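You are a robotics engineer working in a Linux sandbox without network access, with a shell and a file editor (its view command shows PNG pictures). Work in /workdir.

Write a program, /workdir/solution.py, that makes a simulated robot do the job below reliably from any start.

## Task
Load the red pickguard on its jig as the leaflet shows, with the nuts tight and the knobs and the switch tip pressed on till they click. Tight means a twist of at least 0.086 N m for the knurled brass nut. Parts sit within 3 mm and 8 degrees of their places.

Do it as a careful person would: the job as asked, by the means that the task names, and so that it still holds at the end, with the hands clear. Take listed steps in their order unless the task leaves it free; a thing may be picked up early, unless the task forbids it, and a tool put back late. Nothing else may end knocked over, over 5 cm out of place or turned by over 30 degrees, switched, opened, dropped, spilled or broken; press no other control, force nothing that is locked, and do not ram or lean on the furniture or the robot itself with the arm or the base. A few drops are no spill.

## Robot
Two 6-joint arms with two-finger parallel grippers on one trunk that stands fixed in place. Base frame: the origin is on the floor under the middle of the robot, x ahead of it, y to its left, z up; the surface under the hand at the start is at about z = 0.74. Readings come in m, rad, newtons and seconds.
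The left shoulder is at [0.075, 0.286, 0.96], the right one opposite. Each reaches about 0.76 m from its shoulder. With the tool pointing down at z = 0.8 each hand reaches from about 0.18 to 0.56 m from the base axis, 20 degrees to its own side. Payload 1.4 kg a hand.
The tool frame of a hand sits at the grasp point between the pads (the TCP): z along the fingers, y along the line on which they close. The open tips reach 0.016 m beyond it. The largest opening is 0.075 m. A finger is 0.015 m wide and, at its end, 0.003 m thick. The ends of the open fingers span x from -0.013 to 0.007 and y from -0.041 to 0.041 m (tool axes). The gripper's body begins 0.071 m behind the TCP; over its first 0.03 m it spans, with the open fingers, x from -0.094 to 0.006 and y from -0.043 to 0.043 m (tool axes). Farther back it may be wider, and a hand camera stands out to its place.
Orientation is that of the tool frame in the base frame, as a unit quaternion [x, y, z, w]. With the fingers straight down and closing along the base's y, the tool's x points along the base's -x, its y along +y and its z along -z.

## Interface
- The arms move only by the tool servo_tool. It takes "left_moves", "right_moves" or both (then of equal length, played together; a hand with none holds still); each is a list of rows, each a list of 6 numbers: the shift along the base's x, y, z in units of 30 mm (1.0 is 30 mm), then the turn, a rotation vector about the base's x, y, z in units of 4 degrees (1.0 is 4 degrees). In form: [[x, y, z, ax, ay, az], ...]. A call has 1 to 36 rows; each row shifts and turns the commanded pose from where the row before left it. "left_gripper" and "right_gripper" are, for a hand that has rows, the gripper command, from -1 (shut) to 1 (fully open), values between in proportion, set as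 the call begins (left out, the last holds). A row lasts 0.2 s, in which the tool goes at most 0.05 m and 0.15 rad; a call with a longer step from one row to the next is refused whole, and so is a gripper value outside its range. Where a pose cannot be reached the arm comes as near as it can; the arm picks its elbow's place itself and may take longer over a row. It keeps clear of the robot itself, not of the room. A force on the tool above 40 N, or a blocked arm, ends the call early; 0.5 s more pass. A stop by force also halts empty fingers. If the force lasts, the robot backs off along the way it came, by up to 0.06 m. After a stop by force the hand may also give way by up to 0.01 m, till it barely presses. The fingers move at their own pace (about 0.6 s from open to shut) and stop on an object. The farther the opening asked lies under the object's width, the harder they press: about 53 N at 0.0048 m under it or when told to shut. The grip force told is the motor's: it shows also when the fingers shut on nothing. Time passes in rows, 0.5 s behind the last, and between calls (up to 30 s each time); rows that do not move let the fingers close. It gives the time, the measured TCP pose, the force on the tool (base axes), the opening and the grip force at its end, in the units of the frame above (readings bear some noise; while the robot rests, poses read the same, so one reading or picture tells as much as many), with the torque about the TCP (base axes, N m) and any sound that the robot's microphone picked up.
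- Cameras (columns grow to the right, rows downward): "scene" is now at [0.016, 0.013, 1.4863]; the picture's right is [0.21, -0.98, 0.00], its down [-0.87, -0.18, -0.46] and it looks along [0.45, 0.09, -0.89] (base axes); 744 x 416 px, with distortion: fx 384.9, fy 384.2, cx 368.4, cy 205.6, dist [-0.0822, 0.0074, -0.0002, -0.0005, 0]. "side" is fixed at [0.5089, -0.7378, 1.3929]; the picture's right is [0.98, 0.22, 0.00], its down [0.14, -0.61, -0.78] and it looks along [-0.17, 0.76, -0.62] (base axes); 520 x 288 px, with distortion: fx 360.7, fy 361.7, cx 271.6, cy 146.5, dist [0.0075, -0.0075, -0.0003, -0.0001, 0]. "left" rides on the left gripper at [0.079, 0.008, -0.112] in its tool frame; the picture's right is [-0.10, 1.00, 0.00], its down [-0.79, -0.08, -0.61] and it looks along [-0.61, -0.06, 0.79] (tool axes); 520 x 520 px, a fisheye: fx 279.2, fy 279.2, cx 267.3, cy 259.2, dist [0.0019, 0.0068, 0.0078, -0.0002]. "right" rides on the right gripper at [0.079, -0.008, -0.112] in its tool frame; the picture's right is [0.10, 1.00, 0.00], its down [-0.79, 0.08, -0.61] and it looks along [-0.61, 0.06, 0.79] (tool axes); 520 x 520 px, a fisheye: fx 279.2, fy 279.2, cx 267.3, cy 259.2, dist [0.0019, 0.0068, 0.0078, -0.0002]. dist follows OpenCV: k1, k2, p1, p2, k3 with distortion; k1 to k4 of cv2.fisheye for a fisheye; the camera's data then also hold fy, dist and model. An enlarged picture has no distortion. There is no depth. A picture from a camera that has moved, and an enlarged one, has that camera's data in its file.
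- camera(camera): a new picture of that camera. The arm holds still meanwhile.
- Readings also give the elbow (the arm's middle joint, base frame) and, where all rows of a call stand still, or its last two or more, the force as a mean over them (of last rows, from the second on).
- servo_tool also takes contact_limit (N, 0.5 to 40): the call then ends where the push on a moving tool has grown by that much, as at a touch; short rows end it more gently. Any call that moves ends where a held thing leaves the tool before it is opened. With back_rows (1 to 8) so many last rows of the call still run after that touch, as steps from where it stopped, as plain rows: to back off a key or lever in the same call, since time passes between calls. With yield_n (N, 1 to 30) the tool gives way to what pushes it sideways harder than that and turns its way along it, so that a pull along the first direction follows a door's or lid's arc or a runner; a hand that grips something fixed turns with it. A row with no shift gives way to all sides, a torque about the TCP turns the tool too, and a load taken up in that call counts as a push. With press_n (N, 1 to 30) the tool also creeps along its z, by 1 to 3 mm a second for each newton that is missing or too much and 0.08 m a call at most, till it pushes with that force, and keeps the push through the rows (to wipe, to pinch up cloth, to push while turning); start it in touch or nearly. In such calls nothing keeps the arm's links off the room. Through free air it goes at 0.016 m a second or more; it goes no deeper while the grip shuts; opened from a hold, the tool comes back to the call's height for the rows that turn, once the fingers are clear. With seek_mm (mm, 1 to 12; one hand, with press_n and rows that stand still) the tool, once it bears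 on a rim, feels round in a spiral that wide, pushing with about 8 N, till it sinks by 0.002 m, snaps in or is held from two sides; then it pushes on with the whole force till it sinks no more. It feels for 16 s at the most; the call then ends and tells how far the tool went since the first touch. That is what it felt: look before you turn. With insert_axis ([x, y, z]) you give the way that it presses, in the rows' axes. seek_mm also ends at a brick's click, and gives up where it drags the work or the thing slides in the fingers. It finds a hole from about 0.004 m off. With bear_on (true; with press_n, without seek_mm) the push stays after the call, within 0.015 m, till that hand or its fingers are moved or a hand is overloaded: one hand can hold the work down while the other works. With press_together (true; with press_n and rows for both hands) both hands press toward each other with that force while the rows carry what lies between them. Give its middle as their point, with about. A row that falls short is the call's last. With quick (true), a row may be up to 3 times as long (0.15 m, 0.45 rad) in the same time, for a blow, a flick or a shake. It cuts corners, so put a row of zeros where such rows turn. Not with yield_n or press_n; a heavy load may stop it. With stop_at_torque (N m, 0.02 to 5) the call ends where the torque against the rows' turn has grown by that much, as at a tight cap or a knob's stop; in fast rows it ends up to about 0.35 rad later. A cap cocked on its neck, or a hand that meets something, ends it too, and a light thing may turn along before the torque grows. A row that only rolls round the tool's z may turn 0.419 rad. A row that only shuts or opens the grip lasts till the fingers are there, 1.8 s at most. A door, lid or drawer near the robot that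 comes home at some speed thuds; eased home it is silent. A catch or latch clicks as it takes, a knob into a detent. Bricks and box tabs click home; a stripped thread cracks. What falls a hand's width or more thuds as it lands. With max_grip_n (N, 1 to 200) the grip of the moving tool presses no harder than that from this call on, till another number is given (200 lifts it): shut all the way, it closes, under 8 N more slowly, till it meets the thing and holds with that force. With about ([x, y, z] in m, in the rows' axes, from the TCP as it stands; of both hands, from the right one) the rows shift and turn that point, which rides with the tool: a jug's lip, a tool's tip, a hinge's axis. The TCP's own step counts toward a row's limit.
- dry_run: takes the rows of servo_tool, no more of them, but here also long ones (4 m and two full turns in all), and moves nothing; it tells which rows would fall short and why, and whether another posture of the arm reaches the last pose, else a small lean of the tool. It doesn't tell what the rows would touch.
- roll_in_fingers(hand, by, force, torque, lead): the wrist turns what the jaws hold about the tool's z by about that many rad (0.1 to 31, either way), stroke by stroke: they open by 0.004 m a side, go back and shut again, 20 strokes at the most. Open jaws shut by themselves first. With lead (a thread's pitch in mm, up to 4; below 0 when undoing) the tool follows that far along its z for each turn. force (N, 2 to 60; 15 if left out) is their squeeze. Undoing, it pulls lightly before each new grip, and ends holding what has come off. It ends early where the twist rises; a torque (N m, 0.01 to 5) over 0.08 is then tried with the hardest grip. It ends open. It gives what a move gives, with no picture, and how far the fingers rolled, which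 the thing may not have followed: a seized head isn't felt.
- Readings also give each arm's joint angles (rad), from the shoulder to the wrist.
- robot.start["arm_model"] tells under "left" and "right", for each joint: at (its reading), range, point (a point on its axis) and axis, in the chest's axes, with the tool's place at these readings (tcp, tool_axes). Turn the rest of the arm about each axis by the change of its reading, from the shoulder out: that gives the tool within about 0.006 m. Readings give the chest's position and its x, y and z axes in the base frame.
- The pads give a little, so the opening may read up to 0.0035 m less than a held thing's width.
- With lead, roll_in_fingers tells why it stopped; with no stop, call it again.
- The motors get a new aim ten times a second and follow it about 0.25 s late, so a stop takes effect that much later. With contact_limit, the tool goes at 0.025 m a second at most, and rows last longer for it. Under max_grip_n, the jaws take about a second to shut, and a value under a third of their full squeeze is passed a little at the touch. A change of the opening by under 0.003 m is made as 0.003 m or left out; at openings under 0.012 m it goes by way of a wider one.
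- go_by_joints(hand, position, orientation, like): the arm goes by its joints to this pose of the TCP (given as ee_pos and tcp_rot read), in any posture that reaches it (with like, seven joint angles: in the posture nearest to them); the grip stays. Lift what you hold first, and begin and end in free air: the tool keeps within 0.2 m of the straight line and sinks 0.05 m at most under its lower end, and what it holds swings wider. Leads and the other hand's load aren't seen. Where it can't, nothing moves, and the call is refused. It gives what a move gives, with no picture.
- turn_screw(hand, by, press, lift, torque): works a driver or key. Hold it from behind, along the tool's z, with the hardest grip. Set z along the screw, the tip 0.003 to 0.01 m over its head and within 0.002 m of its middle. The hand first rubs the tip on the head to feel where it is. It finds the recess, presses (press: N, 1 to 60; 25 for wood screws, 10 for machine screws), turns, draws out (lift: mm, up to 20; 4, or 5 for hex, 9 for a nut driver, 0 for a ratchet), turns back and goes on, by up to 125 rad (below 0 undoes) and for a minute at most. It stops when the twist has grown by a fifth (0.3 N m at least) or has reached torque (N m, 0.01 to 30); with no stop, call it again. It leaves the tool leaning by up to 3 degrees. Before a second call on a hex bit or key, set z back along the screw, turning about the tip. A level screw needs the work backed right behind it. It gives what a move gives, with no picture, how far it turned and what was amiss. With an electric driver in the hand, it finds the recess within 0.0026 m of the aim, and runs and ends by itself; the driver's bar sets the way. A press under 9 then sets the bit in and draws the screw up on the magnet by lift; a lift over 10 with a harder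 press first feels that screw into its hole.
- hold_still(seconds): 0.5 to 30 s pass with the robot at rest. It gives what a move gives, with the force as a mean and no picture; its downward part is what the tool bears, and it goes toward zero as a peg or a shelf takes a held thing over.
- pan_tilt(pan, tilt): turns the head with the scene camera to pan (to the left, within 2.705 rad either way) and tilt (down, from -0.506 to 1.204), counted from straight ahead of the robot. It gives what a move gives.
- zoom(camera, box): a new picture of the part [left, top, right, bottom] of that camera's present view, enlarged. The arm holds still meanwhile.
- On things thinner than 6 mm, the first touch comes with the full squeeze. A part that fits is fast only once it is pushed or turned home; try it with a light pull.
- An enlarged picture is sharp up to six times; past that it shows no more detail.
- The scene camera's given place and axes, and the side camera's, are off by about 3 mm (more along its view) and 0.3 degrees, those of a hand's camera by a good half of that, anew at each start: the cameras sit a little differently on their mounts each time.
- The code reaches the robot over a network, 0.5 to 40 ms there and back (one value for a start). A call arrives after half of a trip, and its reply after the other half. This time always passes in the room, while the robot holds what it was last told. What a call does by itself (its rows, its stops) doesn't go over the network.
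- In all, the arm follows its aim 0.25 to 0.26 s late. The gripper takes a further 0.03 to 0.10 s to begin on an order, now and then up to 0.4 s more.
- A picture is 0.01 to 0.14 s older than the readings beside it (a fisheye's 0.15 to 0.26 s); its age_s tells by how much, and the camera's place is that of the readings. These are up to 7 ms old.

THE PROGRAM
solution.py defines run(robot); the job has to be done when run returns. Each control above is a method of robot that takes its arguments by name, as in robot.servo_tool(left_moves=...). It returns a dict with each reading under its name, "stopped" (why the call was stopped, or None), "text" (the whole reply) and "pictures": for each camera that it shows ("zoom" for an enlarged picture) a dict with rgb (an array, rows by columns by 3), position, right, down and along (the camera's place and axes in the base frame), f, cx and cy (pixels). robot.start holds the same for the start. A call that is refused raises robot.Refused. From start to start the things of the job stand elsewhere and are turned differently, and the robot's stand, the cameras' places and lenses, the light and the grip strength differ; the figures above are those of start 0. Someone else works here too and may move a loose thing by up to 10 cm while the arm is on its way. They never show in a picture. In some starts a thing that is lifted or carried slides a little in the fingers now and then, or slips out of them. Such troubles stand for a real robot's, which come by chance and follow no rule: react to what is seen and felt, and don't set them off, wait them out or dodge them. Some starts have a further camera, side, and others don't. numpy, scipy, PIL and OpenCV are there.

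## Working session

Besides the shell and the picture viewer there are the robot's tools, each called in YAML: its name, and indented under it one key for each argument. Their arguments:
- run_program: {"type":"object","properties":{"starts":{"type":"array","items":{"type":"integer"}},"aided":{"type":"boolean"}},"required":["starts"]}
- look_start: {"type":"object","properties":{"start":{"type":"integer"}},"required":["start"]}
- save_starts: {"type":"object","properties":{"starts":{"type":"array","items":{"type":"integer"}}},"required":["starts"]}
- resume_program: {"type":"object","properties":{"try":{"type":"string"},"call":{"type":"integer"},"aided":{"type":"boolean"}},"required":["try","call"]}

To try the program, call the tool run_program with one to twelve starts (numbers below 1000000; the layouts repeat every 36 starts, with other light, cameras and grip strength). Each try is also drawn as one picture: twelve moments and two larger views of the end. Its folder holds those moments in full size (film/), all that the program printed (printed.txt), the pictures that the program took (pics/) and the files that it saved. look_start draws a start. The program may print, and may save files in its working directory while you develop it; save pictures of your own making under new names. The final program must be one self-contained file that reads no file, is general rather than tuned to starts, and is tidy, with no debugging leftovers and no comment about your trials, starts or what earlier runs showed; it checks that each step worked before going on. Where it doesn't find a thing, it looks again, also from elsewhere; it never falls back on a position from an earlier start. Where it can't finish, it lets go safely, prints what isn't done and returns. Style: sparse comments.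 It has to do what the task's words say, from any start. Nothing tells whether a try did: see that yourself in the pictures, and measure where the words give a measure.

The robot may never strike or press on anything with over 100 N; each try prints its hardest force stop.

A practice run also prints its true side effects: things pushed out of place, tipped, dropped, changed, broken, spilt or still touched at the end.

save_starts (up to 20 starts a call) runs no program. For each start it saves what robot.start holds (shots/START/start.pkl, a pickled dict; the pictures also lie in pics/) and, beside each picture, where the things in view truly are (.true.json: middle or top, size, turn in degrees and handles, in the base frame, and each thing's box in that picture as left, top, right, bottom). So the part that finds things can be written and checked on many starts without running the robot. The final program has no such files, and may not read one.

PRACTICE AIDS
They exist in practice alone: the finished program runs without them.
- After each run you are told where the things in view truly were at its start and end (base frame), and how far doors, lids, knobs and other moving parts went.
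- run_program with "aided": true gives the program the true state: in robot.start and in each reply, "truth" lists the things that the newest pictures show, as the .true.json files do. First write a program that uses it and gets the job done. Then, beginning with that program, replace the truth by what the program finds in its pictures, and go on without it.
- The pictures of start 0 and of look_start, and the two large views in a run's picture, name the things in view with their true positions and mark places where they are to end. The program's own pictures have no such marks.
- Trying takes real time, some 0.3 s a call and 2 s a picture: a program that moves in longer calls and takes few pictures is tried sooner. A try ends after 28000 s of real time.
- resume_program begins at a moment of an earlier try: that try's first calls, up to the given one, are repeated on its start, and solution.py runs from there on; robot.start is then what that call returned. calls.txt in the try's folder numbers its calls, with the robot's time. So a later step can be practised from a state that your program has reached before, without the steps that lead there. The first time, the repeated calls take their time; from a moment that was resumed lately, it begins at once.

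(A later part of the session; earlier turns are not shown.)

```bash
cd /workdir/dev; cat p8_job.py
```

```text
# From the jig's middle: the bench's corners, and where other people's things and the wall stand, with their heights.
BENCH_LOW, BENCH_HIGH = np.array([-0.225, -0.425]), np.array([0.35, 0.4])
NEIGHBOURS = [((-1, 0.41), (1, 2), 0.02), ((0.04, 0.42), (1, 2), 0.09), ((0.16, 0.44), (1, 2), 0.27),
              ((-1, -2), (1, -0.43), 0.06), ((0.1, -2), (1, -0.422), 0.12), ((0.14, -2), (1, -0.58), 0.27),
              ((0.365, -2), (1, 2), 1.0)]

# Each step: kind, where on the jig, and in mm the height of its base when home and where it first touches.
Step = namedtuple("Step", "kind spot seat entry")
STEPS = ([Step(COIL, spot, -8.0, 0.0) for spot in COIL_SPOTS] + [Step(COVER, spot, -5.0, 10.3) for spot in COIL_SPOTS]
         + [Step(POT, spot, -8.0, 0.0) for spot in POT_SPOTS] + [Step(SWITCH, SWITCH_SPOT, -24.0, 0.0)]
         + [Step(GUARD, (0, 0, 0), 5.0, 28.0)] + [Step(NUT, spot, 13.0, 28.0) for spot in POT_SPOTS]
         + [Step(KNOB, spot, 13.7, 28.0) for spot in POT_SPOTS] + [Step(TIP, SWITCH_SPOT, 14.0, 22.5)])
GUARD_TOP = 0.0073
TIGHT = 0.16
# How far aside a round part is set to rest on the rim of its place.
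RIMS = {POT.name: 0.0045, KNOB.name: 0.0062, TIP.name: 0.0035}
# Where a part is tried in turn, in mm away from the camera and aside.
OFFSETS = np.vstack([np.outer([0, 0, 0.6, 0.6, -0.6, -0.6], [1, 0]), ring(1.4, 6)]) * MM
WIDE = (18, 13, 9, 6, 4, 2.5)
# How far the pickguard may sink when it slides in the fingers.
DROOP = pose(FINGERTIP, rot_y(0.28)) @ pose(-FINGERTIP)


def above(T, height):
    return shifted(T, [0, 0, height])


class Bench:
    """What is known of the things on the bench, and the ways of looking at them."""

    def __init__(self, robot):
        self.robot = robot
        self.arms = [Arm(robot, side) for side in SIDES]
        self.active, self.load, self.hold, self.started, self.way_back = None, None, None, None, []
        self.loose, self.mounted, self.fixtures, self.gone, self.failures, self.sought = [], [], {}, [], 0, None

    def things(self):
        return self.mounted + self.loose + list(self.fixtures.values())

    def relief(self, *without):
        return Relief(self.ground, [thing for thing in self.things() if thing not in without and thing is not self.load])

    def missing(self):
        names = [step.kind.name for step in STEPS[len(self.mounted) - 1:]]
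        for thing in self.loose:
            names.remove(thing.name)
        return names

    def park(self):
        arm = self.active
        if arm:
            arm.drift = np.eye(4)
            try:
                path = route(arm, PARKED[arm.side], self.relief(), arm.opening)
            except Failed:
                way_back, self.way_back = self.way_back, []
                arm.follow(way_back or [arm.q])
                path = route(arm, PARKED[arm.side], self.relief(), arm.opening)
            if not arm.follow(path):
                raise Failed("the %s arm was stopped on its way" % arm.side)
            self.active = None

    def travel(self, arm, T, opening=None):
        if self.active is not arm:
            self.park()
            self.active = arm
        arm.resync()
        load = apply(self.hold, self.load.shape.corners) if self.load else None
        if self.load and self.load.kind is GUARD:
            load = np.vstack([load, apply(DROOP, load)])
        widest = arm.width if self.load else max(arm.opening, opening or 0)
        path = route(arm, arm.joints(T), self.relief(), widest, load)
        self.way_back = path[::-1] + [arm.q]
        if not arm.follow(path, still=3, **({} if opening is None else arm.grip_options(opening))):
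            raise Failed("the %s arm was stopped on its way" % arm.side)

    def scene_view(self, middle=None, zoom=4.0):
        if middle is None:
            view = self.wide = View(self.robot.camera(camera="scene")["pictures"]["scene"])
        else:
            size = np.array([self.wide.w, self.wide.h])
            middle = np.clip(middle, size / zoom / 2, size - size / zoom / 2)
            frame = np.r_[middle - size / zoom / 2, middle + size / zoom / 2]
            view = View(self.robot.zoom(camera="scene", box=frame.tolist())["pictures"]["zoom"])
        view.T = self.scene_error @ view.T
        return view

    def find_jig(self):
        self.jig, self.scene_error = Thing(JIG, flat_pose(0.45, 0.1, JIG_TOP, 0)), np.eye(4)
        for pan in (0.15, -0.3, 0.6):
            self.robot.pan_tilt(pan=pan, tilt=1.05)
            flat = level_view([self.scene_view()], JIG_TOP, (0.1, -0.5), (0.85, 0.7), 0.0015)
            start = best_shift(flat, [turned(self.jig.pose, a, self.jig.centre()) for a in np.arange(-5, 6) * 0.03],
                               lambda *_: JIG.shape.edges, 0.35, 2)[1]
            views = [self.scene_view(self.wide.project(apply(start, [dx, 0, 0])), 4.4) for dx in (-0.08, 0.08)]
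            fit = fit_pose(views, lambda *_: JIG.shape.edges, start, start, [0.01] * 3 + [0.008, 0.008, 0.03], (16, 12, 8, 5, 3, 2.5))
            if fit.support > 0.4:
                break
        else:
            raise Failed("the jig is not in view")
        self.wood = wood_tone(self.wide, Thing(JIG, fit.pose))
        self.lay_out(flat_pose(*fit.pose[:2, 3], JIG_TOP, yaw_of(fit.pose)))
        self.scene_error = self.jig.pose @ inv(fit.pose)

    def lay_out(self, T):
        self.jig.pose, self.mounted = T, [self.jig]
        self.low, self.high = T[:2, 3] + BENCH_LOW, T[:2, 3] + BENCH_HIGH
        self.ground = np.full(MAP_SIZE, TABLE, np.float32)
        for low, high, height in NEIGHBOURS:
            (x0, y0), (x1, y1) = np.maximum(map_cells(T[:2, 3] + [low, high]), 0)
            self.ground[x0:x1, y0:y1] = TABLE + height

    def bench_views(self):
        """Enlarged pictures from the head that together show the whole bench."""
        wide = self.scene_view()
        grid = np.mgrid[self.low[0]:self.high[0] + 0.04:0.02, self.low[1] - 0.03:self.high[1] + 0.04:0.02].reshape(2, -1).T
        uv = wide.project(raised(grid[grid[:, 0] > SLAB_HIGH[0] + 0.02], TABLE))
        tile, views = np.array([wide.w, wide.h]) / 4 - 14, []
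        for row in np.arange(uv[:, 1].min(), uv[:, 1].max(), tile[1]):
            band = uv[(uv[:, 1] > row - 8) & (uv[:, 1] < row + tile[1] + 8), 0]
            views += [self.scene_view(np.array([column, row]) + tile / 2) for column in np.arange(band.min(), band.max(), tile[0])]
        return views

    def find_large(self, flat, kind, place, turns, reach):
        thing = Thing(kind, self.jig.pose @ pose(place))
        tries = [turned(thing.pose, a, thing.pose[:3, 3]) for a in turns]
        thing.pose = best_shift(flat, tries, lambda view, T: visible_edges(view, thing, T, self.things()), reach, 2)[1]
        fit = fit_thing(flat, thing, self.things(), world_prior(thing.pose, [0.005, 0.005, 0.0005], [0.002, 0.002, 0.05]), (6, 4, 2.5, 2.5))
        thing.pose = fit.pose
        return thing, fit.support

    def find_guard(self, flat):
        """Adds the pickguard to the loose things: it lies on its stand, or else askew where it fell."""
        guard, support = self.find_large(flat, GUARD, (0, 0.15, -0.0085), np.arange(-20, 21) * 0.03, 0.3)
        if support < 0.6 and "stand" in self.fixtures:
            fits = []
            for height in (-0.02, 0, 0.02):
                T = self.find_large(flat, GUARD, (0, 0.1, height), np.arange(-40, 41) * 0.03, 0.3)[0].pose
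                fits += [fit_thing(flat, guard, self.mounted, [0.01] * 3 + [0.08] * 3, WIDE + (2.5,), T @ pose(R=rot(turn)))
                         for turn in raised(np.vstack([ring(0.08, 6), ring(0.2, 10)]), 0)]
            guard.pose, support = max(fits, key=lambda fit: fit.support)[:2]
        if support > 0.4:
            self.loose.append(guard)
            self.fixtures.setdefault("stand", Thing(STAND, guard.pose))

    def survey(self):
        """Finds all that is not on the jig anew, with the head's camera."""
        self.park()
        views, known = self.bench_views(), self.loose
        self.loose = [thing for thing in known if thing.kind is not GUARD and
                      (thing.is_propped() or thing.seat is not None and norm((thing.pose - thing.seat)[:2, 3]) < 0.03)]
        flat = level_view(views, TABLE, self.low - 0.03, self.high + 0.05, 0.001)
        for name in ("leaflet", "bar"):
            self.fixtures.pop(name, None)
        if GUARD.name in self.missing():
            self.find_guard(flat)
        self.fixtures["leaflet"] = self.find_large(flat, LEAFLET, (0.18, 0, -0.03), np.arange(-8, 9) * 0.02, 0.16)[0]
        bar, support = self.find_large(flat, BAR, (-0.12, -0.24, -0.03), np.arange(0, PI, 0.04), 0.15)
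        if support > 0.3:
            self.fixtures["bar"] = bar
        self.search(views, self.low, self.high, self.wood)
        self.loose = [thing for thing in self.loose if thing.kind is GUARD or thing in known or not thing.near(self.gone, 0.005)]
        for thing in known:
            twin = next((other for other in self.loose if other.name == thing.name and thing.near([other], 0.004)), None)
            if twin and thing.kind is NUT_UPSIDE_DOWN:
                twin.become(thing.kind, thing.pose)
            out_of_sight = self.hidden(apply(thing.pose, thing.shape.corners)).mean() > 0.2
            if out_of_sight and thing.name in self.missing() and not thing.near(self.loose, 0.015):
                self.loose.append(thing)
        for thing in self.loose if known else ():
            thing.unsure = not thing.near([old for old in known if old.kind is thing.kind and not old.unsure], 0.004)

    def hidden(self, pts):
        """Which points the head can't see."""
        eye = self.wide.T[:3, 3]
        return np.any([SLAB.hides(eye, pts)] + [thing.shape.hides(apply(inv(thing.pose), eye), apply(inv(thing.pose), pts))
                                               for thing in [self.jig, *self.fixtures.values()]], 0)

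    def search(self, views, low, high, wood):
        kinds = PARTS * 2 + tuple(kind for kind in FALLEN if part_name(kind) == self.sought)
        for support in [None] + [thing for thing in self.things() if thing.name in TOPS]:
            corners = np.array([low, high]) if support is None else apply(support.pose, support.shape.corners)[:, :2]
            start, end = np.maximum(low, corners.min(0)), np.minimum(high, corners.max(0))
            if self.missing() and (end - start > 0.01).all():
                self.loose += find_parts(views, start, end, self.missing(), kinds, self.things(), wood, support)

    def viewpoints(self, arm, points, line):
        """For each point a random tool pose whose camera sees it along line, and which of these poses are safe."""
        tools = random_tools(len(points), 0.9)
        turns, distances = tools[:, :3, :3], np.linspace(0.2, 0.3, len(points))
        tools[:, :3, 3] = points - np.einsum("nij,nj->ni", turns, CAMERA_PLACE + np.outer(distances, line))
        q = arm.rough_joints(tools)
        keep = np.flatnonzero((joint_margin(q) > 0.12) & (q[:, 2] > 0.9) & (turns[:, 2] @ line < -0.55))
        clear = self.relief().room(tools[keep], FULL_OPENING, 25) > 0.04
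        return tools, keep[clear & (body_gap(arm, tools[keep], FULL_OPENING) > 0.03)]

    def go_over(self, point, slant=0.05):
        """Brings a hand's camera over a point, as nearly at this slant as it gets; gives that arm, if there is one."""
        line, options = unit(np.array([-0.26, 0, 0.97])), []
        for arm in self.arms:
            tools, keep = self.viewpoints(arm, np.tile(point, (4000, 1)), line)
            costs = (np.abs(np.arccos(-tools[keep, 2, :3] @ line) - slant)
                     + 0.05 * np.abs(arm.rough_joints(tools[keep])[:, 5]) + 0.15 * (arm is not self.active))
            options += [(cost, arm, T) for cost, T in zip(costs, tools[keep])]
        if options:
            _, arm, T = min(options, key=lambda option: option[0])
            arm.drift = np.eye(4)
            self.travel(arm, T, FULL_OPENING)
            return arm

    def look_round(self, name=None):
        """Looks for missing parts with the hands' cameras where the head can't see; for a named one, everywhere."""
        relief, patch, places = self.relief(), np.mgrid[-0.05:0.06:0.02, -0.06:0.07:0.02, 0:1].reshape(3, -1).T, []
        for x in np.linspace(self.low[0] + 0.055, self.high[0] - 0.06, 4):
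            for y in np.linspace(self.low[1] + 0.07, self.high[1] - 0.07, 6):
                pts = patch + [x, y, TABLE]
                if np.mean(relief.height(pts, 1) < TABLE + 0.05) > 0.3:
                    places.append((np.mean(self.hidden(pts) & (relief.height(pts, 1) < TABLE + 0.002)) < 0.15, y > 0.1, x, y))
        if name in self.missing() and name != GUARD.name and self.gone and self.gone[-1].name == name:
            lost = self.gone.pop()
            places.append((False, -1, *lost.centre()[:2]))
            lost.pose = above(lost.pose, np.percentile(relief.height(patch / 3 + lost.centre(), 0), 30) - self.level(lost))
            self.loose.append(lost)
            with suppress(Failed):
                self.inspect(lost, 0.05)
        for plain, _, x, y in sorted(places):
            for thing in [thing for thing in self.loose if thing.unsure and thing.kind in FALLEN]:
                with suppress(Failed):
                    self.inspect(thing)
            enough = any(thing.name == name for thing in self.loose) if name else plain or not self.missing()
            if enough:
                return
            point = np.array([x, y, TABLE])
            if arm := self.go_over(point):
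                self.search([arm.picture(point, 0.125)], np.maximum(self.low, point[:2] - 0.1),
                            np.minimum(self.high, point[:2] + 0.1), arm.wood)

    def fit_mounted(self, views, point, shift, turn, reach=0.0, reaches=(18, 12, 8, 5, 3, 2.5)):
        """Fits the jig with what is on it to pictures from one place; the pose that it gives is that of point."""
        frame = start = pose(point)
        samples = {view: np.vstack([carried(visible_edges(view, thing, thing.pose, self.things()), inv(frame) @ thing.pose)
                                    for thing in self.mounted]) for view in views}
        if reach:
            tries = [above(turned(frame, a, point), h) for a in np.arange(-2, 3) * turn / 2 for h in (-0.7 * reach, 0, 0.7 * reach)]
            start = best_shift(views[-1], tries, lambda view, _: samples[view], 2.2 * reach, 4)[1]
        return fit_pose(views, lambda view, _: samples[view], frame if start is None else start, frame, [shift] * 3 + [turn] * 3, reaches)

    def calibrate(self, arm):
        """Looks at the jig from many sides to learn where this arm's hand truly is."""
        points = self.jig.pose[:3, 3] + np.random.default_rng(2).uniform([-0.1, -0.07, 0], [0.06, 0.07, 0], (3000, 3))
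        tools, keep = self.viewpoints(arm, points, np.array([-0.48, 0, 0.88]))
        q = arm.rough_joints(tools)
        chosen = [keep[np.abs(q[keep, 4:]).sum(1).argmin()]]
        while len(chosen) < 9:
            gaps = np.linalg.norm((q[keep, None] - q[chosen]) * [3, 1.5, 1, 1, 1, 0.7], axis=-1).min(1)
            chosen.append(keep[gaps.argmax()])
        sightings, good, woods, here = [], [], [], q[chosen[0]]
        while chosen:
            i = chosen.pop(int(np.abs(q[chosen] - here).max(1).argmin()))
            here = q[i]
            try:
                self.travel(arm, tools[i], FULL_OPENING)
            except Failed:
                continue
            view, sure = arm.picture(points[i], 0.12), len(good) >= 4
            fit = self.fit_mounted([view], points[i], 0.03, 0.03 if sure else 0.11, 0.006 if sure else 0.018)
            if fit.support > 0.45 and fit.count > 80:
                spread = np.linalg.inv(fit.info + np.eye(6)) + np.diag([0.0003] * 3 + [0.0015] * 3) ** 2
                sightings.append((fit.support, view, inv(view.T) @ fit.pose, pose(points[i]), np.linalg.inv(np.linalg.cholesky(spread))))
                good = [seen[1:] for seen in sightings if seen[0] > 0.8 * max(seen[0] for seen in sightings)]
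                woods.append(wood_tone(view, self.jig))
                arm.calibrate(good)
        arm.find_fingers([seen[1] for seen in sightings])
        if len(good) < 5 or arm.calibrate(good) > 2.5:
            raise Failed("the %s hand's camera can't make out the jig" % arm.side)
        arm.wood = np.median(woods, 0)

    def match(self, view, thing, kind, reach, span):
        """The best fit of a kind near where a thing is known to be, turned by up to span."""
        others, step = [other for other in self.things() if other is not thing], min(0.003 / kind.shape.radius, 0.26)
        trial = Thing(kind, thing.pose if kind is thing.kind else flat_pose(*thing.centre()[:2], self.level(thing), yaw_of(thing.pose)))
        turns = np.arange(-int(span / step), int(span / step) + 1) * step if kind is not POT else [0]
        starts = [best_shift(view, [turned(trial.pose, a, trial.centre()) for a in group],
                             lambda view, T: visible_edges(view, trial, T, others), reach)
                  for group in np.array_split(turns, int(np.ceil(len(turns) / max(3, len(turns) / 8))))]
        starts = [trial.pose] + [T for _, T in sorted(starts, key=lambda pair: -pair[0])[:3] if T is not None]
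        fit = max((fit_thing(view, trial, others, world_prior(T, [0.005, 0.005, 0.0015], [0.008, 0.008, 0.1]), (10, 7, 5, 3, 2.5), T)
                   for T in starts), key=lambda fit: fit.support)
        if kind is POT:
            trial.pose = by_its_board(view, Thing(POT, fit.pose), others, PI)
            return fit_thing(view, trial, others, world_prior(trial.pose, [0.001] * 3, [0.008, 0.008, 0.02]), (4, 3, 2.5))
        return fit

    def level(self, thing):
        return apply(thing.pose, thing.shape.corners)[:, 2].min()

    def see_loose(self, arm, thing, reach=0.014):
        """Looks at a thing under the hand and corrects its pose."""
        view = arm.picture(thing.centre(), thing.shape.radius + reach + 0.006)
        if len(visible_edges(view, thing, thing.pose, self.things())) < 12:
            return
        fit = self.match(view, thing, thing.kind, reach, 0.1 * (thing.kind.period > 0))
        if fit.support < 0.37:
            self.forget(thing)
        thing.pose = fit.pose

    def at_rest(self, view, thing, reach):
        """The best fit among the ways in which a part stands or lies on a level top: the part so, and the fit's support."""
        kinds = [kind for kind in PARTS + FALLEN + OVERTURNED if part_name(kind) == thing.name and kind.shape is not thing.shape]
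        fits = [(self.match(view, thing, kind, reach, kind.period / 2), kind) for kind in [thing.kind][thing.is_propped():] + kinds]
        fair = 0.7 * max(fit.support for fit, _ in fits)
        fit, kind = max(fits, key=lambda pair: (pair[0].support - fair) * pair[0].count)
        found = Thing(kind, fit.pose)
        return found, fit.support * self.likely(view, found, thing)

    def likely(self, view, found, thing):
        twins = [other for other in self.things() if other is not thing and other.name == thing.name]
        return colour_misfit(view, found, view.arm.wood) < 16 and not found.near(twins, 0.008)

    def any_way(self, views, thing, reach, found):
        """Weighs a part that was found at rest against all the ways in which it could be propped up."""
        def support(rival):
            fits = [fit_thing(view, rival, others, [0.0015] * 3 + [0.01] * 3, (6, 4, 3, 2.5)) for view in views]
            return (np.mean([fit.support for fit in fits]) - 0.07 * rival.is_propped()) * self.likely(views[0], rival, thing)

        others, point = [other for other in self.things() if other is not thing], thing.centre()
        heights = self.relief(thing).height(point + raised(ring(reach, 24), 0), 0)
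        levels = {TABLE if height < JIG_TOP - 0.012 else JIG_TOP + 0.003 for height in heights}
        rivals = find_any_way(views, next(kind for kind in PARTS if kind.name == thing.name), point, levels, reach, others)
        for rival in rivals[:1]:
            thing.become(rival.kind, rival.pose)
            rivals.append(self.at_rest(views[0], thing, 0.006)[0])
        return max(((rival, support(rival)) for rival in [found] + rivals), key=lambda pair: pair[1])

    def inspect(self, thing, reach=0.014):
        """Looks at a thing from above, where it shows best whether it stands or lies; after a mishap, also from aside."""
        thing.unsure, point, radius = False, thing.centre(), thing.shape.radius + reach + 0.012
        if arm := self.go_over(point):
            view = arm.picture(point, radius)
            found, support = self.at_rest(view, thing, reach)
            if self.failures and support < 0.65 and (arm := self.go_over(point, 0.6)):
                found, support = self.any_way([view, arm.picture(point, radius)], thing, reach, found)
            if support < 0.37:
                thing.pose = shifted(thing.pose, point - thing.centre())
                self.forget(thing)
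            thing.become(found.kind, found.pose)

    def forget(self, thing):
        self.loose.remove(thing)
        self.gone.append(thing)
        self.started = None if thing is self.started else self.started
        raise Failed("the %s is not where it was" % thing.name)

    def see_held(self, view, wide=False):
        """Corrects where the part lies in the fingers."""
        thing, frame = self.load, view.tool @ pose((0, 0, 0.01))
        if view.width < 0.003:
            raise Failed("the %s has slipped out" % thing.name)
        inner = inv(frame) @ view.tool @ self.hold

        def edges(view, T):
            return carried(visible_edges(view, thing, T @ inner, self.things()), inner)

        fit = fit_pose([view], edges, frame, frame, [0.0007] * 3 + [0.02] * 3, WIDE if wide else (8, 5, 3, 2.5))
        if fit.support < 0.5 or (wide and thing.kind is GUARD):
            turns, drops = ((product((-0.05, 0, 0.05), (-0.05, 0, 0.06, 0.13, 0.2, 0.27), (-0.05, 0, 0.05)), [0]) if thing.kind is GUARD
                            else (np.outer(np.arange(-3, 4), [0, 0.13, 0]), np.arange(-1, 4) * 0.003))
            starts = [above(frame @ pose(R=rot(turn)), -drop) for turn in turns for drop in drops]
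            fits = [fit_pose([view], edges, T, T, world_prior(T, [0.001, 0.001, 0.002], [0.03] * 3), WIDE) for T in starts]
            caution = (0.15 + 6 / max(fit.count, 1)) * np.array([20, 20, 20, 1, 1, 1])
            fit = max(fit._replace(support=fit.support + 0.04), *fits, key=lambda fit: fit.support - norm(caution * difference(frame, fit.pose)))
        thing.pose = fit.pose @ inner
        self.hold = inv(view.tool) @ thing.pose
        return fit

    def refit(self, view, thing):
        """Corrects the place and heading of a part that stands on the jig, within the play that it has there."""
        sigma = world_prior(thing.pose, [0.0005, 0.0005, 0.00005], [0.0005, 0.0005, 0.02])
        fit = fit_thing(view, thing, self.things(), sigma, (6, 4, 3, 2.5))
        if fit.support > 0.4 and fit.count > 50 and norm(fit.pose[:2, 3] - thing.seat[:2, 3]) < 0.0015:
            thing.pose = fit.pose

    def find_lever(self, view, switch):
        """Corrects the switch's place by the bright end of its lever, which the pickguard may have pushed aside."""
        lever, others = Thing(LEVER, switch.pose), [thing for thing in self.things() if thing is not switch]
        start = best_shift(view, [lever.pose], lambda view, T: visible_edges(view, lever, T, others), 0.0025, 1)[1]
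        if start is not None:
            fit = fit_thing(view, lever, others, world_prior(start, [0.001, 0.001, 0.00005], [0.0005] * 3), (3, 2.5, 2.5), start)
            if fit.support > 0.45 and fit.count > 20:
                switch.pose = fit.pose

    def sight(self, arm, point, radius, target=None, wide=False):
        """One picture that ties the hand to the jig, and the held part to the hand."""
        view = arm.picture(point, radius)
        if self.load:
            self.load.pose = view.tool @ self.hold
        views, fit = [view], self.fit_mounted([view], point, 0.002, 0.004)
        if fit.count < 110:
            views.append(arm.picture(point, radius + 0.045))
            fit = self.fit_mounted(views, point, 0.002, 0.004)
        if fit.support < 0.55:
            fit = max(fit, self.fit_mounted(views, point, 0.004, 0.004, 0.004), key=lambda fit: fit.support)
        if fit.support < 0.3:
            raise Failed("the jig can't be made out")
        arm.drift = pose(point) @ inv(fit.pose) @ arm.drift
        arm.place_view(view)
        if self.load:
            view.held = self.see_held(view, wide)
        if target:
            self.refit(view, target)
        return view
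```

```bash
cd /workdir/dev; cat p9_job.py p9z_run.py
```

```text
class Job(Bench):
    """The handling of the parts."""

    def free_spots(self, kind, relief, turns, count=16):
        pts = np.mgrid[self.low[0] + 0.035:self.high[0] - 0.15:0.01, self.low[1] + 0.075:self.high[1] - 0.07:0.01].reshape(2, -1).T
        cells = map_cells(pts)
        room = cv2.distanceTransform((relief.heights < TABLE + 0.002).astype(np.uint8), cv2.DIST_L2, 5)[cells[:, 0], cells[:, 1]] * CELL
        room = np.minimum(room, 0.06) * (pts[:, 0] > SLAB_HIGH[0] + 0.05) - np.linalg.norm(kind.shape.corners[:, :2], axis=1).max()
        spots = []
        while room.max() > 0.005 and len(spots) < count:
            spots.append(pts[room.argmax()])
            room[np.linalg.norm(pts - spots[-1], axis=1) < 0.07] = 0
        return np.array([flat_pose(x, y, TABLE, a) for x, y in spots for a in turns]).reshape(-1, 4, 4)

    def plan(self, thing, step, seat, *without):
        """The next carry that brings a part nearer to its seat; one that lies is first stood up."""
        if thing.is_propped():
            return self.fetch(thing, *without)
        kind, relief = thing.kind, self.relief(thing, self.beneath(seat), *without)
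        span = 2 * PI if kind.upright else kind.period or 0.1
        spots = self.free_spots(kind, relief, np.arange(0, span, max(span, PI) / 12))
        if kind.upright:
            tilts, lowered = np.radians([0, 8, 15, 24]), 0.0015
            leaning = [pose((0, 0, -(kind.upright.shape.corners @ R[2]).min() - lowered), R)
                       for R in (rot(tilt * unit(rotvec(kind.rest[:3, :3]))) for tilt in tilts)]
            places = self.free_spots(kind.upright, relief, np.arange(0, 2 * PI, PI / 9), 9)
            goals = (places[:, None] @ leaning).reshape(-1, 4, 4) @ inv(kind.rest)
        else:
            lowered = -max(0.0, 1 - step.seat - min(grip.tips for grip in kind.grips)) * MM
            goals = np.array([seat @ pose((0, 0, -lowered), rot_z(a)) for a in np.arange(0, 2 * PI - 0.01, kind.period or PI / 12)])

        def last(arm, grasps):
            if kind is NUT:
                return 0.4 * np.maximum(1.2 - np.nan_to_num(arm.rough_joints(goals[:, None] @ grasps.poses)[..., 5]), 0)
            return np.tile(4 * tilts ** 2, len(places))[:, None] if kind.upright else np.zeros((1, 1))

        for awkward in (False, True):
            if leg := plan_legs(self.arms, self.grasps(kind, awkward), thing.pose, goals, spots, relief, last):
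                return leg._replace(goal=above(leg.goal, lowered * leg.final))

    def grasps(self, kind, awkward):
        """After a failure the costs are stirred, so that another grasp gets its turn."""
        grasps = grasps_of(kind, awkward)
        stir = np.random.default_rng(self.failures).uniform(0, 0.25 * self.failures, len(grasps.costs))
        return grasps._replace(costs=grasps.costs + stir - stir.min())

    def plan_direct(self, thing, goals, *without):
        return plan_legs(self.arms, self.grasps(thing.kind, True), thing.pose, goals, [], self.relief(thing, *without))

    def fetch(self, thing, *without):
        """A carry to any free spot."""
        spots = self.free_spots(thing.kind, self.relief(), np.arange(0, 2 * PI, PI / 6), 8)
        leg = len(spots) and self.plan_direct(thing, spots, *without)
        return leg._replace(final=False) if leg else None

    def grasp(self, leg, thing):
        """Tells whether the fingers took hold of the part; not if it lies otherwise than was planned for."""
        arm, planned = leg.arm, thing.pose
        arm.drift = np.eye(4)
        self.travel(arm, above(thing.pose @ leg.grasp, HOVER), gape(leg.width))
        self.see_loose(arm, thing)
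        if (np.abs(difference(planned, thing.pose)) > [0.008] * 3 + [0.2] * 3).any():
            return False
        T = thing.pose @ leg.grasp
        clear = apply(thing.pose, thing.shape.corners)[:, 2].max() - hand_in(T[None], 0)[0, :, 2].min() + 0.004
        for attempt, within in enumerate((0.002, 0.0025, 0.004)):
            arm.move(above(T, clear))
            arm.settle(above(T, clear), within=0.0015)
            if attempt or leg.width > 0.025:
                self.see_loose(arm, thing, 0.005)
                T = thing.pose @ leg.grasp
                arm.settle(above(T, clear), within=0.0007)
            arm.move(T, 0.005)
            arm.settle(T)
            if norm((arm.tool() - T)[:3, 3]) < within:
                break
        else:
            raise Failed("the fingers don't get round the %s" % thing.name)
        arm.shut()
        if not min(leg.width - 0.004, 0.008 if leg.cost >= 2 else 1) < arm.width < leg.width + 0.003:
            raise Failed("the fingers did not close on the %s" % thing.name)
        hold = inv(arm.tool()) @ thing.pose
        self.load, self.hold = thing, shifted(hold, [0, inv(leg.grasp)[1, 3] - hold[1, 3], 0])
        return True

    def pick(self, leg, thing):
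        arm = leg.arm
        if self.grasp(leg, thing):
            arm.move(above(arm.tool(), HOVER), still=2)
            view = arm.picture(apply(arm.tool() @ self.hold, thing.shape.centre), thing.shape.radius + 0.008)
            self.see_held(view, True)
            if thing.kind is POT:
                self.hold = inv(view.tool) @ by_its_board(view, thing, [], 0.4)
        return self.load is thing

    def let_go(self, arm):
        if self.load:
            self.load.pose = arm.tool() @ self.hold
        wide = min(arm.width + 0.011, FULL_OPENING)
        arm.relax()
        arm.grip(wide)
        self.load = None
        if arm.width < wide - 0.003:
            arm.grip(arm.width - 0.001)
            arm.move(above(arm.tool(), 0.005))
            arm.grip(wide)
        arm.move(above(arm.tool(), HOVER), 0.008, still=2)

    def set_down(self, arm, goal):
        thing = self.load
        self.travel(arm, above(goal, HOVER) @ inv(self.hold))
        arm.move(above(goal, 0.003) @ inv(self.hold), 0.008)
        arm.follow(arm.line(above(goal, -0.002) @ inv(self.hold), 0.003))
        self.let_go(arm)
        thing.pose = flat_pose(*thing.pose[:2, 3], goal[2, 3] if thing.kind is GUARD else TABLE, yaw_of(thing.pose))

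    def put_aside(self, arm):
        """Takes the held part up and puts it on a free spot; the pickguard goes back on its stand."""
        self.lift_to(arm, min((arm.tool() @ self.hold)[2, 3] + HOVER, JIG_TOP + 0.05))
        if self.load.kind is GUARD:
            return self.set_down(arm, self.fixtures["stand"].pose)
        relief, lowest = self.relief(), hand_in(inv(self.hold)[None], gape(arm.width))[0, :, 2].min()
        spots = pose((0, 0, max(0.001 - lowest, 0))) @ self.free_spots(self.load.kind, relief, np.arange(0, 2 * PI, PI / 12))
        costs = ease(arm, spots @ inv(self.hold), gape(arm.width), relief) if len(spots) else [np.inf]
        if not np.isfinite(min(costs)):
            raise Failed("there is no room to put the %s down" % self.load.name)
        self.set_down(arm, spots[np.argmin(costs)])

    def stand_up(self, arm, goal):
        thing, kind, self.hold = self.load, self.load.kind, self.hold @ self.load.kind.rest
        thing.become(kind.upright, thing.pose @ kind.rest)
        self.set_down(arm, goal @ kind.rest)
        self.inspect(thing)

    def carry_over(self, leg):
        thing = self.load
        self.set_down(leg.arm, leg.goal)
        if leg.cost >= 1:
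            self.inspect(thing, 0.025)

    def slide(self, thing):
        """Draws a part over the bench with the shut fingers behind it; where they catch it only slightly, they bear down."""
        arm, T, depth, shift = plan_slide(self.arms, thing, self.relief(thing), self.low[0])
        planned, force, arm.drift = thing.centre(), 3.0 * (depth < 0.006), np.eye(4)
        self.travel(arm, above(T, HOVER), 0.0)
        self.see_loose(arm, thing)
        T = shifted(T, thing.centre() - planned)
        arm.move(above(T, 0.003), 0.008)
        arm.bear([arm.joints(T)] * 3, np.linspace(0, force, 3), FINGERTIP)
        for stage in np.linspace(0, 1.1, 3 * int(norm(shift) / 0.015) + 4)[1:].reshape(-1, 3):
            if arm.lost or (apply(arm.tool(), FINGERTIP) - apply(T, FINGERTIP))[2] < -0.007:
                break
            arm.bear([arm.joints(shifted(T, s * shift)) for s in stage], force, FINGERTIP)
        thing.pose = shifted(thing.pose, 0.8 * (arm.tool() - T)[:3, 3] * [1, 1, 0])
        arm.move(above(arm.tool(), HOVER), 0.008)
        self.inspect(thing, 0.03)

    def make_way(self, thing, step, seat):
        """Moves another part that is in the way of this one, or else slides this one to where it can be grasped."""
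        def gap(other):
            return min(norm(other.centre() - point) for point in (thing.centre(), seat[:3, 3]))

        for other in sorted((other for other in self.loose if other is not thing and other.kind is not GUARD), key=gap)[:4]:
            if self.plan(thing, step, seat, other) and (leg := self.fetch(other)):
                return self.pick(leg, other) and self.carry_over(leg)
        if thing.kind is GUARD:
            raise Failed("the pickguard is out of reach")
        self.slide(thing)

    def descend(self, arm, level, force):
        """Straight down till the part's base is at this level, with a push."""
        T = arm.tool()
        depth = (T @ self.hold)[2, 3] - level
        path = [arm.joints(above(T, -d)) for d in np.linspace(0, depth, int(abs(depth) / 0.003) + 3)[1:]]
        if not arm.bear(path, np.linspace(0, force, len(path)), self.hold[:3, 3], 2):
            raise Failed("the %s arm was stopped" % arm.side)

    def beneath(self, seat):
        """The part that one with this seat goes onto."""
        near = [thing for thing in self.mounted[1:] if thing.kind is not GUARD and norm(thing.pose[:2, 3] - seat[:2, 3]) < 0.005]
        return near[0] if near else None

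    def gauge(self, arm, goal, radius, lowered):
        """Rests the held part on the rim of its place; that it then lies at this height tells how far it is from the camera.

        Gives how much lower it hangs than was thought at first, which so far was put at lowered."""
        thing, drift, width = self.load, arm.drift, RIMS[self.load.name]
        aside = unit(arm.tool()[:3, 1] * [1, 1, 0]) * width
        rim = shifted(goal, -aside if aside @ goal[:3, 0] > 0 else aside)
        arm.move(above(rim, 0.004) @ inv(self.hold))
        arm.settle(above(rim, 0.004), self.hold, 0.2 * width, 0.0)
        if arm.touch(rim, self.hold):
            view = self.sight(arm, goal[:3, 3], radius)
            ray, total = (thing.pose - view.T)[:3, 3], lowered + (thing.pose - goal)[2, 3]
            total *= -0.7 * width < total < 0.005
            self.hold, lowered = inv(view.tool) @ shifted(thing.pose, (lowered - total) * ray / ray[2]), total
        arm.drift = drift
        self.lift_to(arm, goal[2, 3] + 0.004)
        return lowered

    def lift_to(self, arm, level):
        arm.move(above(arm.tool(), max(level - (arm.tool() @ self.hold)[2, 3], 0.002)), 0.006)

    def insert(self, arm, step):
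        """Brings the held part into its pocket or onto the part beneath."""
        thing, depth, target = self.load, (step.entry - step.seat) * MM, self.beneath(self.load.seat)
        relative = inv(target.seat) @ thing.seat if target else None
        reach, radius = thing.shape.radius if thing.kind.period else 0.0, thing.shape.radius + 0.035
        goal, sunk, lowered = above(thing.seat, depth), 0.0, 0.0
        self.travel(arm, above(goal, 0.02) @ inv(self.hold))
        if thing.kind is TIP:
            arm.move(shifted(above(goal, 0.014), -0.012 * unit(arm.tool()[:3, 0] * [1, 1, 0])) @ inv(self.hold), still=2)
            self.find_lever(self.sight(arm, goal[:3, 3], radius), target)
        arm.move(above(goal, 0.009) @ inv(self.hold), still=2)
        self.sight(arm, goal[:3, 3], radius, target, True)
        for attempt, offset in enumerate(OFFSETS):
            gauging = thing.name in RIMS and attempt % 2 == 0
            if attempt:
                self.lift_to(arm, goal[2, 3] + 0.004)
            if gauging:
                lowered = self.gauge(arm, goal, radius, lowered)
            if attempt or gauging or thing.pose[2, 2] < np.cos(0.04):
                arm.move(above(goal, 0.005) @ inv(self.hold))
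            arm.settle(goal, self.hold, 0.0008, reach, 0.003)
            view = self.sight(arm, goal[:3, 3], radius, target)
            thing.seat = target.pose @ relative if target else thing.seat
            goal = above(thing.seat, depth)
            # A part that rested on the rim but seemed lower is that much nearer to the camera than it looks.
            ray = (goal - view.T)[:3, 3]
            aim = shifted(goal, rot_z(np.arctan2(ray[1], ray[0]))[:, :2] @ offset - attempt % 2 * np.clip(sunk, -0.002, 0.002) * ray / ray[2])
            arm.settle(aim, self.hold, 0.0004, reach, 0.002, 8)
            if arm.feel(aim, self.hold, reach, 0.002) or thing.kind is TIP:
                self.sink(arm)
            drift = arm.drift
            self.sight(arm, goal[:3, 3], radius)
            if thing.kind is not NUT:
                arm.drift = drift
            sunk, centred = goal[2, 3] - thing.pose[2, 3], thing.kind is NUT or norm((goal - thing.pose)[:2, 3]) < 0.003
            enough = depth - 0.003 if not centred else 0.0035 if thing.kind is TIP else min(0.6 * depth, depth - 0.0035)
            if enough < sunk < depth + 0.004 or self.clicked():
                return
        raise Failed("the %s does not go into its place" % thing.name)

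    def sink(self, arm):
        """Takes a part that has found its way on down. The tip needs a push; a pot is turned to and fro till its lugs go in."""
        kind, level, point = self.load.kind, self.load.seat[2, 3], self.hold[:3, 3]
        if kind is TIP:
            return self.push(arm, (4, 8, 12))
        self.descend(arm, *((level + 0.002, 0.0) if kind is NUT else (level - 0.001, 1.5)))
        T = above(arm.tool(), -0.002)
        for angle in (0.04, 0.08, -0.04, -0.08, -0.12, -0.16, 0.12, 0.16):
            if kind is POT and (arm.tool() @ self.hold)[2, 3] > level + 0.003:
                arm.bear(arm.line(turned(T, angle, apply(T, point))), 2.0, point, 1)

    def clicked(self):
        return any(word in arm.heard for arm in self.arms for word in ("snap", "click"))

    def push(self, arm, forces):
        for force in forces:
            if not self.clicked():
                self.descend(arm, (arm.tool() @ self.hold)[2, 3] - 0.002, force)

    def press(self, arm):
        """Pushes the held part on, harder and harder, till it clicks."""
        self.push(arm, (5, 9, 13, 17, 21, 25 + 2 * self.failures))
        self.let_go(arm)
        if not self.clicked():
            raise Failed("the %s does not click" % self.started.name)

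    def start_nut(self, arm):
        """Sets the held nut on its thread and gives it its first turn."""
        nut, seat = self.load, self.load.seat
        arm.feel(above(seat, -0.002), self.hold, 0.0, 0.002, 6)
        P, angles = arm.tool() @ self.hold, -0.07 * np.arange(1, 50)
        T = flat_pose(*seat[:2, 3], P[2, 3], yaw_of(P)) @ inv(self.hold)
        tools = np.array([turned(T, a, seat[:3, 3]) for a in angles])
        free = np.isfinite(ease(arm, tools, 0.029, self.relief(self.beneath(seat)), 0.006)) & (joint_margin(arm.rough_joints(tools)) > 0.07)
        arm.swing(T, np.r_[seat[:2, 3], P[2, 3]], angles[max(0, np.r_[free, False].argmin() - 1)], 4.0)
        self.let_go(arm)
        nut.pose = seat

    def tighten(self, nut):
        """Turns a nut that is on its thread stroke by stroke, the last ones in short parts, till the twist rises.

        Tells whether it did. A nut that lies on the pickguard and still turns freely is upside down."""
        axis = np.r_[nut.seat[:2, 3], JIG_TOP + GUARD_TOP + 0.002]
        arm, first, angle = longest_stroke(self.arms, axis, 0.029, self.relief(nut, self.beneath(nut.seat)), self.active, self.failures)
        self.travel(arm, above(first, HOVER), 0.027)
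        arm.move(above(first, 0.003))
        parts, earlier, misses = int(np.ceil(angle / 0.42)), [], 0
        for stroke in range(int(60 / angle) + 4):
            arm.resync()
            if stroke < 2 or stroke % 2 or misses:
                arm.settle(first, reach=0.0)
                view = self.sight(arm, axis, 0.04)
                fits = [fit_thing(view, nut, self.things(), [0.0004, 0.0004, 0.0015] + [0.01] * 3, (9, 5, 3), above(nut.seat, h))
                        for h in (0, -0.003, -0.0057)]
                nut.pose = max(fits, key=lambda fit: fit.support).pose
            arm.settle(first, within=0.0007, reach=0.0)
            arm.relax()
            arm.grip(0)
            misses = 0 if 0.011 < arm.width < 0.017 else misses + 1
            if misses > 2:
                raise Failed("the fingers did not close on the nut")
            if misses:
                first = above(first, -0.001)
                arm.grip(0.027)
                arm.move(above(first, 0.01))
                arm.settle(above(first, 0.01), reach=0.0)
                arm.move(above(first, 0.002))
                continue
            T, twists = above(first, (arm.tool() - first)[2, 3]), np.full(parts, 0.1)
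            if (stroke + 1) * angle < 22 and nut.pose[2, 3] > JIG_TOP + GUARD_TOP + 0.002:
                arm.swing(T, axis, -angle, 4.0)
            else:
                usual = np.median(earlier, 0) if len(earlier) > 1 else twists.copy()
                for i in range(parts):
                    if not arm.swing(turned(T, -i * angle / parts, axis), axis, -angle / parts, 4.0):
                        break
                    twists[i] = arm.twist
                    if arm.twist > usual[i] + TIGHT and arm.steady_twist() > usual[i] + TIGHT:
                        self.let_go(arm)
                        return True
                earlier.append(twists)
            arm.relax()
            arm.grip(0.027)
            back = wrap(yaw_of(first) - yaw_of(arm.tool()) - angle / 2) + angle / 2
            arm.swing(above(turned(first, -back, axis), 0.002), axis, back)
        arm.move(above(arm.tool(), HOVER), 0.008, still=2)
        self.started = None
        if nut.pose[2, 3] < JIG_TOP + GUARD_TOP + 0.002:
            nut.become(NUT_UPSIDE_DOWN, pose(nut.pose[:3, 3], rot_z(PI)))
        return False

    def lay_guard(self, arm):
        seat = self.load.seat
        point, inner = apply(seat, [-0.04, 0.02, 0.02]), pose((-0.03, -0.02, 0))
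        self.travel(arm, above(seat, 0.085) @ inv(self.hold))
        for height in (0.06, 0.045):
            if self.sight(arm, point, 0.2, wide=True).held.support < 0.35:
                raise Failed("it can't be made out how the pickguard lies in the fingers")
            arm.move(above(seat, height) @ inv(self.hold), still=2)
        self.sight(arm, point, 0.2)
        for height, within in ((0.034, 0.001), (0.027, 0.0006), (0.017, 0.0006), (0.012, 0.0004)):
            arm.move(above(seat, height) @ inv(self.hold), 0.004, still=2)
            self.sight(arm, point, 0.2)
            arm.settle(above(seat, height) @ inner, self.hold @ inner, within, 0.1)
            self.sight(arm, point, 0.2)
        arm.move(above(seat, -0.002) @ inv(self.hold), 0.002, still=2)
        self.sight(arm, point, 0.2)

    def check_seated(self):
        """Looks at the part that was just let go, and counts it as done if it sits in its place."""
        thing = self.started
        seat = thing.pose = thing.seat if thing.kind is not NUT else pose(np.r_[thing.seat[:2, 3], JIG_TOP + GUARD_TOP])
        view = self.sight(self.active, seat[:3, 3], thing.shape.radius + 0.035)
        fit = fit_thing(view, thing, self.things(), [0.001, 0.001, 0.002] + [0.03] * 3, (14, 9, 5, 3, 2.5))
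        miss = difference(seat, fit.pose)
        if fit.support < 0.3 or norm(miss[:3]) > 0.0025 or norm(miss[3:5]) > 0.08:
            thing.pose = fit.pose
            raise Failed("the %s does not sit in its place" % thing.name)
        thing.pose = above(seat, miss[2] * (not thing.kind.period or thing.kind is GUARD))
        self.refit(view, thing)
        self.loose.remove(thing)
        self.mounted.append(thing)
        self.started = None

    def mount(self, arm, step, seat):
        thing, self.load.seat = self.load, seat
        for each in self.arms:
            each.heard = ""
        if step.kind is GUARD:
            self.lay_guard(arm)
        else:
            self.insert(arm, step)
        self.started = thing
        if step.kind is NUT:
            self.start_nut(arm)
            if not self.tighten(thing):
                return
        elif step.kind in (KNOB, TIP):
            self.press(arm)
        else:
            self.let_go(arm)
        self.check_seated()

    def resume(self, step):
        """Looks how a part stands that was left at its seat, and finishes it; else it is to be picked up again."""
        thing, seat = self.started, self.started.seat
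        arm = self.go_over(seat[:3, 3], 0.5 - 0.2 * ((self.failures - 1) % 3))
        if arm is None:
            raise Failed("the %s can't be looked at" % thing.name)
        view, tilt = self.sight(arm, seat[:3, 3], thing.shape.radius + 0.035), min(0.25, 0.006 / thing.shape.radius)
        starts = [above(seat, h * MM) for h in np.arange(-6 * (step.kind is NUT), step.entry - step.seat + 2, 3)]
        starts += [T @ pose(R=rot(turn)) for T in starts[1::max(1, len(starts) // 3)] for turn in raised(ring(tilt, 8), 0)]
        fit = max((fit_thing(view, thing, self.things(), [0.002, 0.002, 0.002, 0.1, 0.1, 0.05], WIDE, T) for T in starts),
                  key=lambda fit: fit.support - 0.2 * norm(fit.pose[2, :2]) - 25 * norm((fit.pose - seat)[:2, 3]))
        if fit.support < 0.37:
            self.forget(thing)
        thing.pose, miss = fit.pose, difference(seat, fit.pose)
        on_post = norm(miss[:2]) < (0.004 if step.kind is NUT else 0.002) and miss[2] < 0.006
        if on_post and step.kind is NUT:
            if not self.tighten(thing):
                return
        elif on_post and step.kind in (KNOB, TIP):
            thing.pose = above(seat, miss[2])
            leg = self.plan_direct(thing, thing.pose[None], self.beneath(seat))
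            if not (leg and self.grasp(leg, thing)):
                raise Failed("the %s can't be pressed on" % thing.name)
            self.press(leg.arm)
        elif norm(miss[:3]) > 0.0025 or norm(miss[3:5]) > 0.08:
            self.started = None
            return
        self.check_seated()

    def do(self, step):
        seat = self.jig.pose @ flat_pose(step.spot[0] * MM, step.spot[1] * MM, step.seat * MM, np.radians(step.spot[2]))
        done, handled = len(self.mounted), self.started
        if self.started:
            self.resume(step)
        for _ in range(14):
            if len(self.mounted) > done:
                return
            parts = sorted((thing for thing in self.loose if thing.name == step.kind.name),
                           key=lambda thing: (thing is not handled, thing.pose[0, 3]))
            if not parts:
                raise Failed("the %s is not to be found" % step.kind.name)
            plans = ((thing, self.plan(thing, step, seat)) for thing in parts)
            thing, leg = next((pair for pair in plans if pair[1]), (parts[0], None))
            if thing is not handled and thing.kind is not GUARD and (self.failures or thing.unsure):
                self.inspect(thing)
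            elif leg is None:
                self.make_way(thing, step, seat)
            elif self.pick(leg, thing):
                if not leg.final:
                    self.carry_over(leg)
                elif thing.kind.upright:
                    self.stand_up(leg.arm, leg.goal)
                else:
                    self.mount(leg.arm, step, leg.goal)
            handled = thing
        if len(self.mounted) == done:
            raise Failed("the %s can't be brought to the jig" % step.kind.name)

    def free_hand(self):
        """Puts down what the hand still holds, and takes the hand up."""
        arm, thing = self.active, self.load
        if arm is None:
            return
        slipped = arm.width < 0.004 or "left the tool" in str(arm.stop)
        arm.resync()
        if thing and slipped:
            self.load, thing.pose = None, arm.tool() @ self.hold
            if thing.seat is not None and norm((thing.pose - thing.seat)[:2, 3]) < 0.01:
                self.started = thing
            elif thing is not self.started:
                # It has left the fingers a little way back.
                way = np.array(self.way_back or [arm.q])
                thing.pose = arm.tool(way[min(np.abs(way - arm.q).max(1).argmin() + 2, len(way) - 1)]) @ self.hold
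                self.loose.remove(thing)
                self.gone.append(thing)
        if self.load and thing is not self.started:
            self.put_aside(arm)
        elif self.load or slipped or arm.opening < 0.001 or self.relief().room(arm.tool()[None], arm.width)[0] < 0.015:
            self.let_go(arm)

    def withdraw(self):
        for way_out in (self.free_hand, lambda: self.load and self.let_go(self.active), self.park):
            try:
                way_out()
            except (Failed, self.robot.Refused) as failure:
                print("Trouble:", failure)

    def prepare(self):
        for arm in self.arms:
            arm.follow(eased(arm.q, PARKED[arm.side], arm.side))
        self.find_jig()
        self.survey()
        for arm in self.arms:
            self.calibrate(arm)
        self.look_round()

    def work(self):
        self.prepare()
        while len(self.mounted) <= len(STEPS):
            step = STEPS[len(self.mounted) - 1]
            try:
                if self.failures:
                    self.free_hand()
                    if not self.started:
                        self.sought = step.kind.name
                        self.survey()
                        self.look_round(step.kind.name)
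                self.do(step)
                self.failures = self.arms[0].wary = self.arms[1].wary = 0
            except (Failed, self.robot.Refused) as failure:
                print("Trouble:", failure)
                self.failures += 1
                if self.failures > 6:
                    raise
        self.park()


def run(robot):
    job = Job(robot)
    try:
        job.work()
        print("Done: the pickguard is loaded.")
    except (Failed, robot.Refused) as failure:
        print("Stopped:", failure)
        job.withdraw()
        print("Not done:", ", ".join(step.kind.name for step in STEPS[max(len(job.mounted) - 1, 0):]) or "parking the arm")
```

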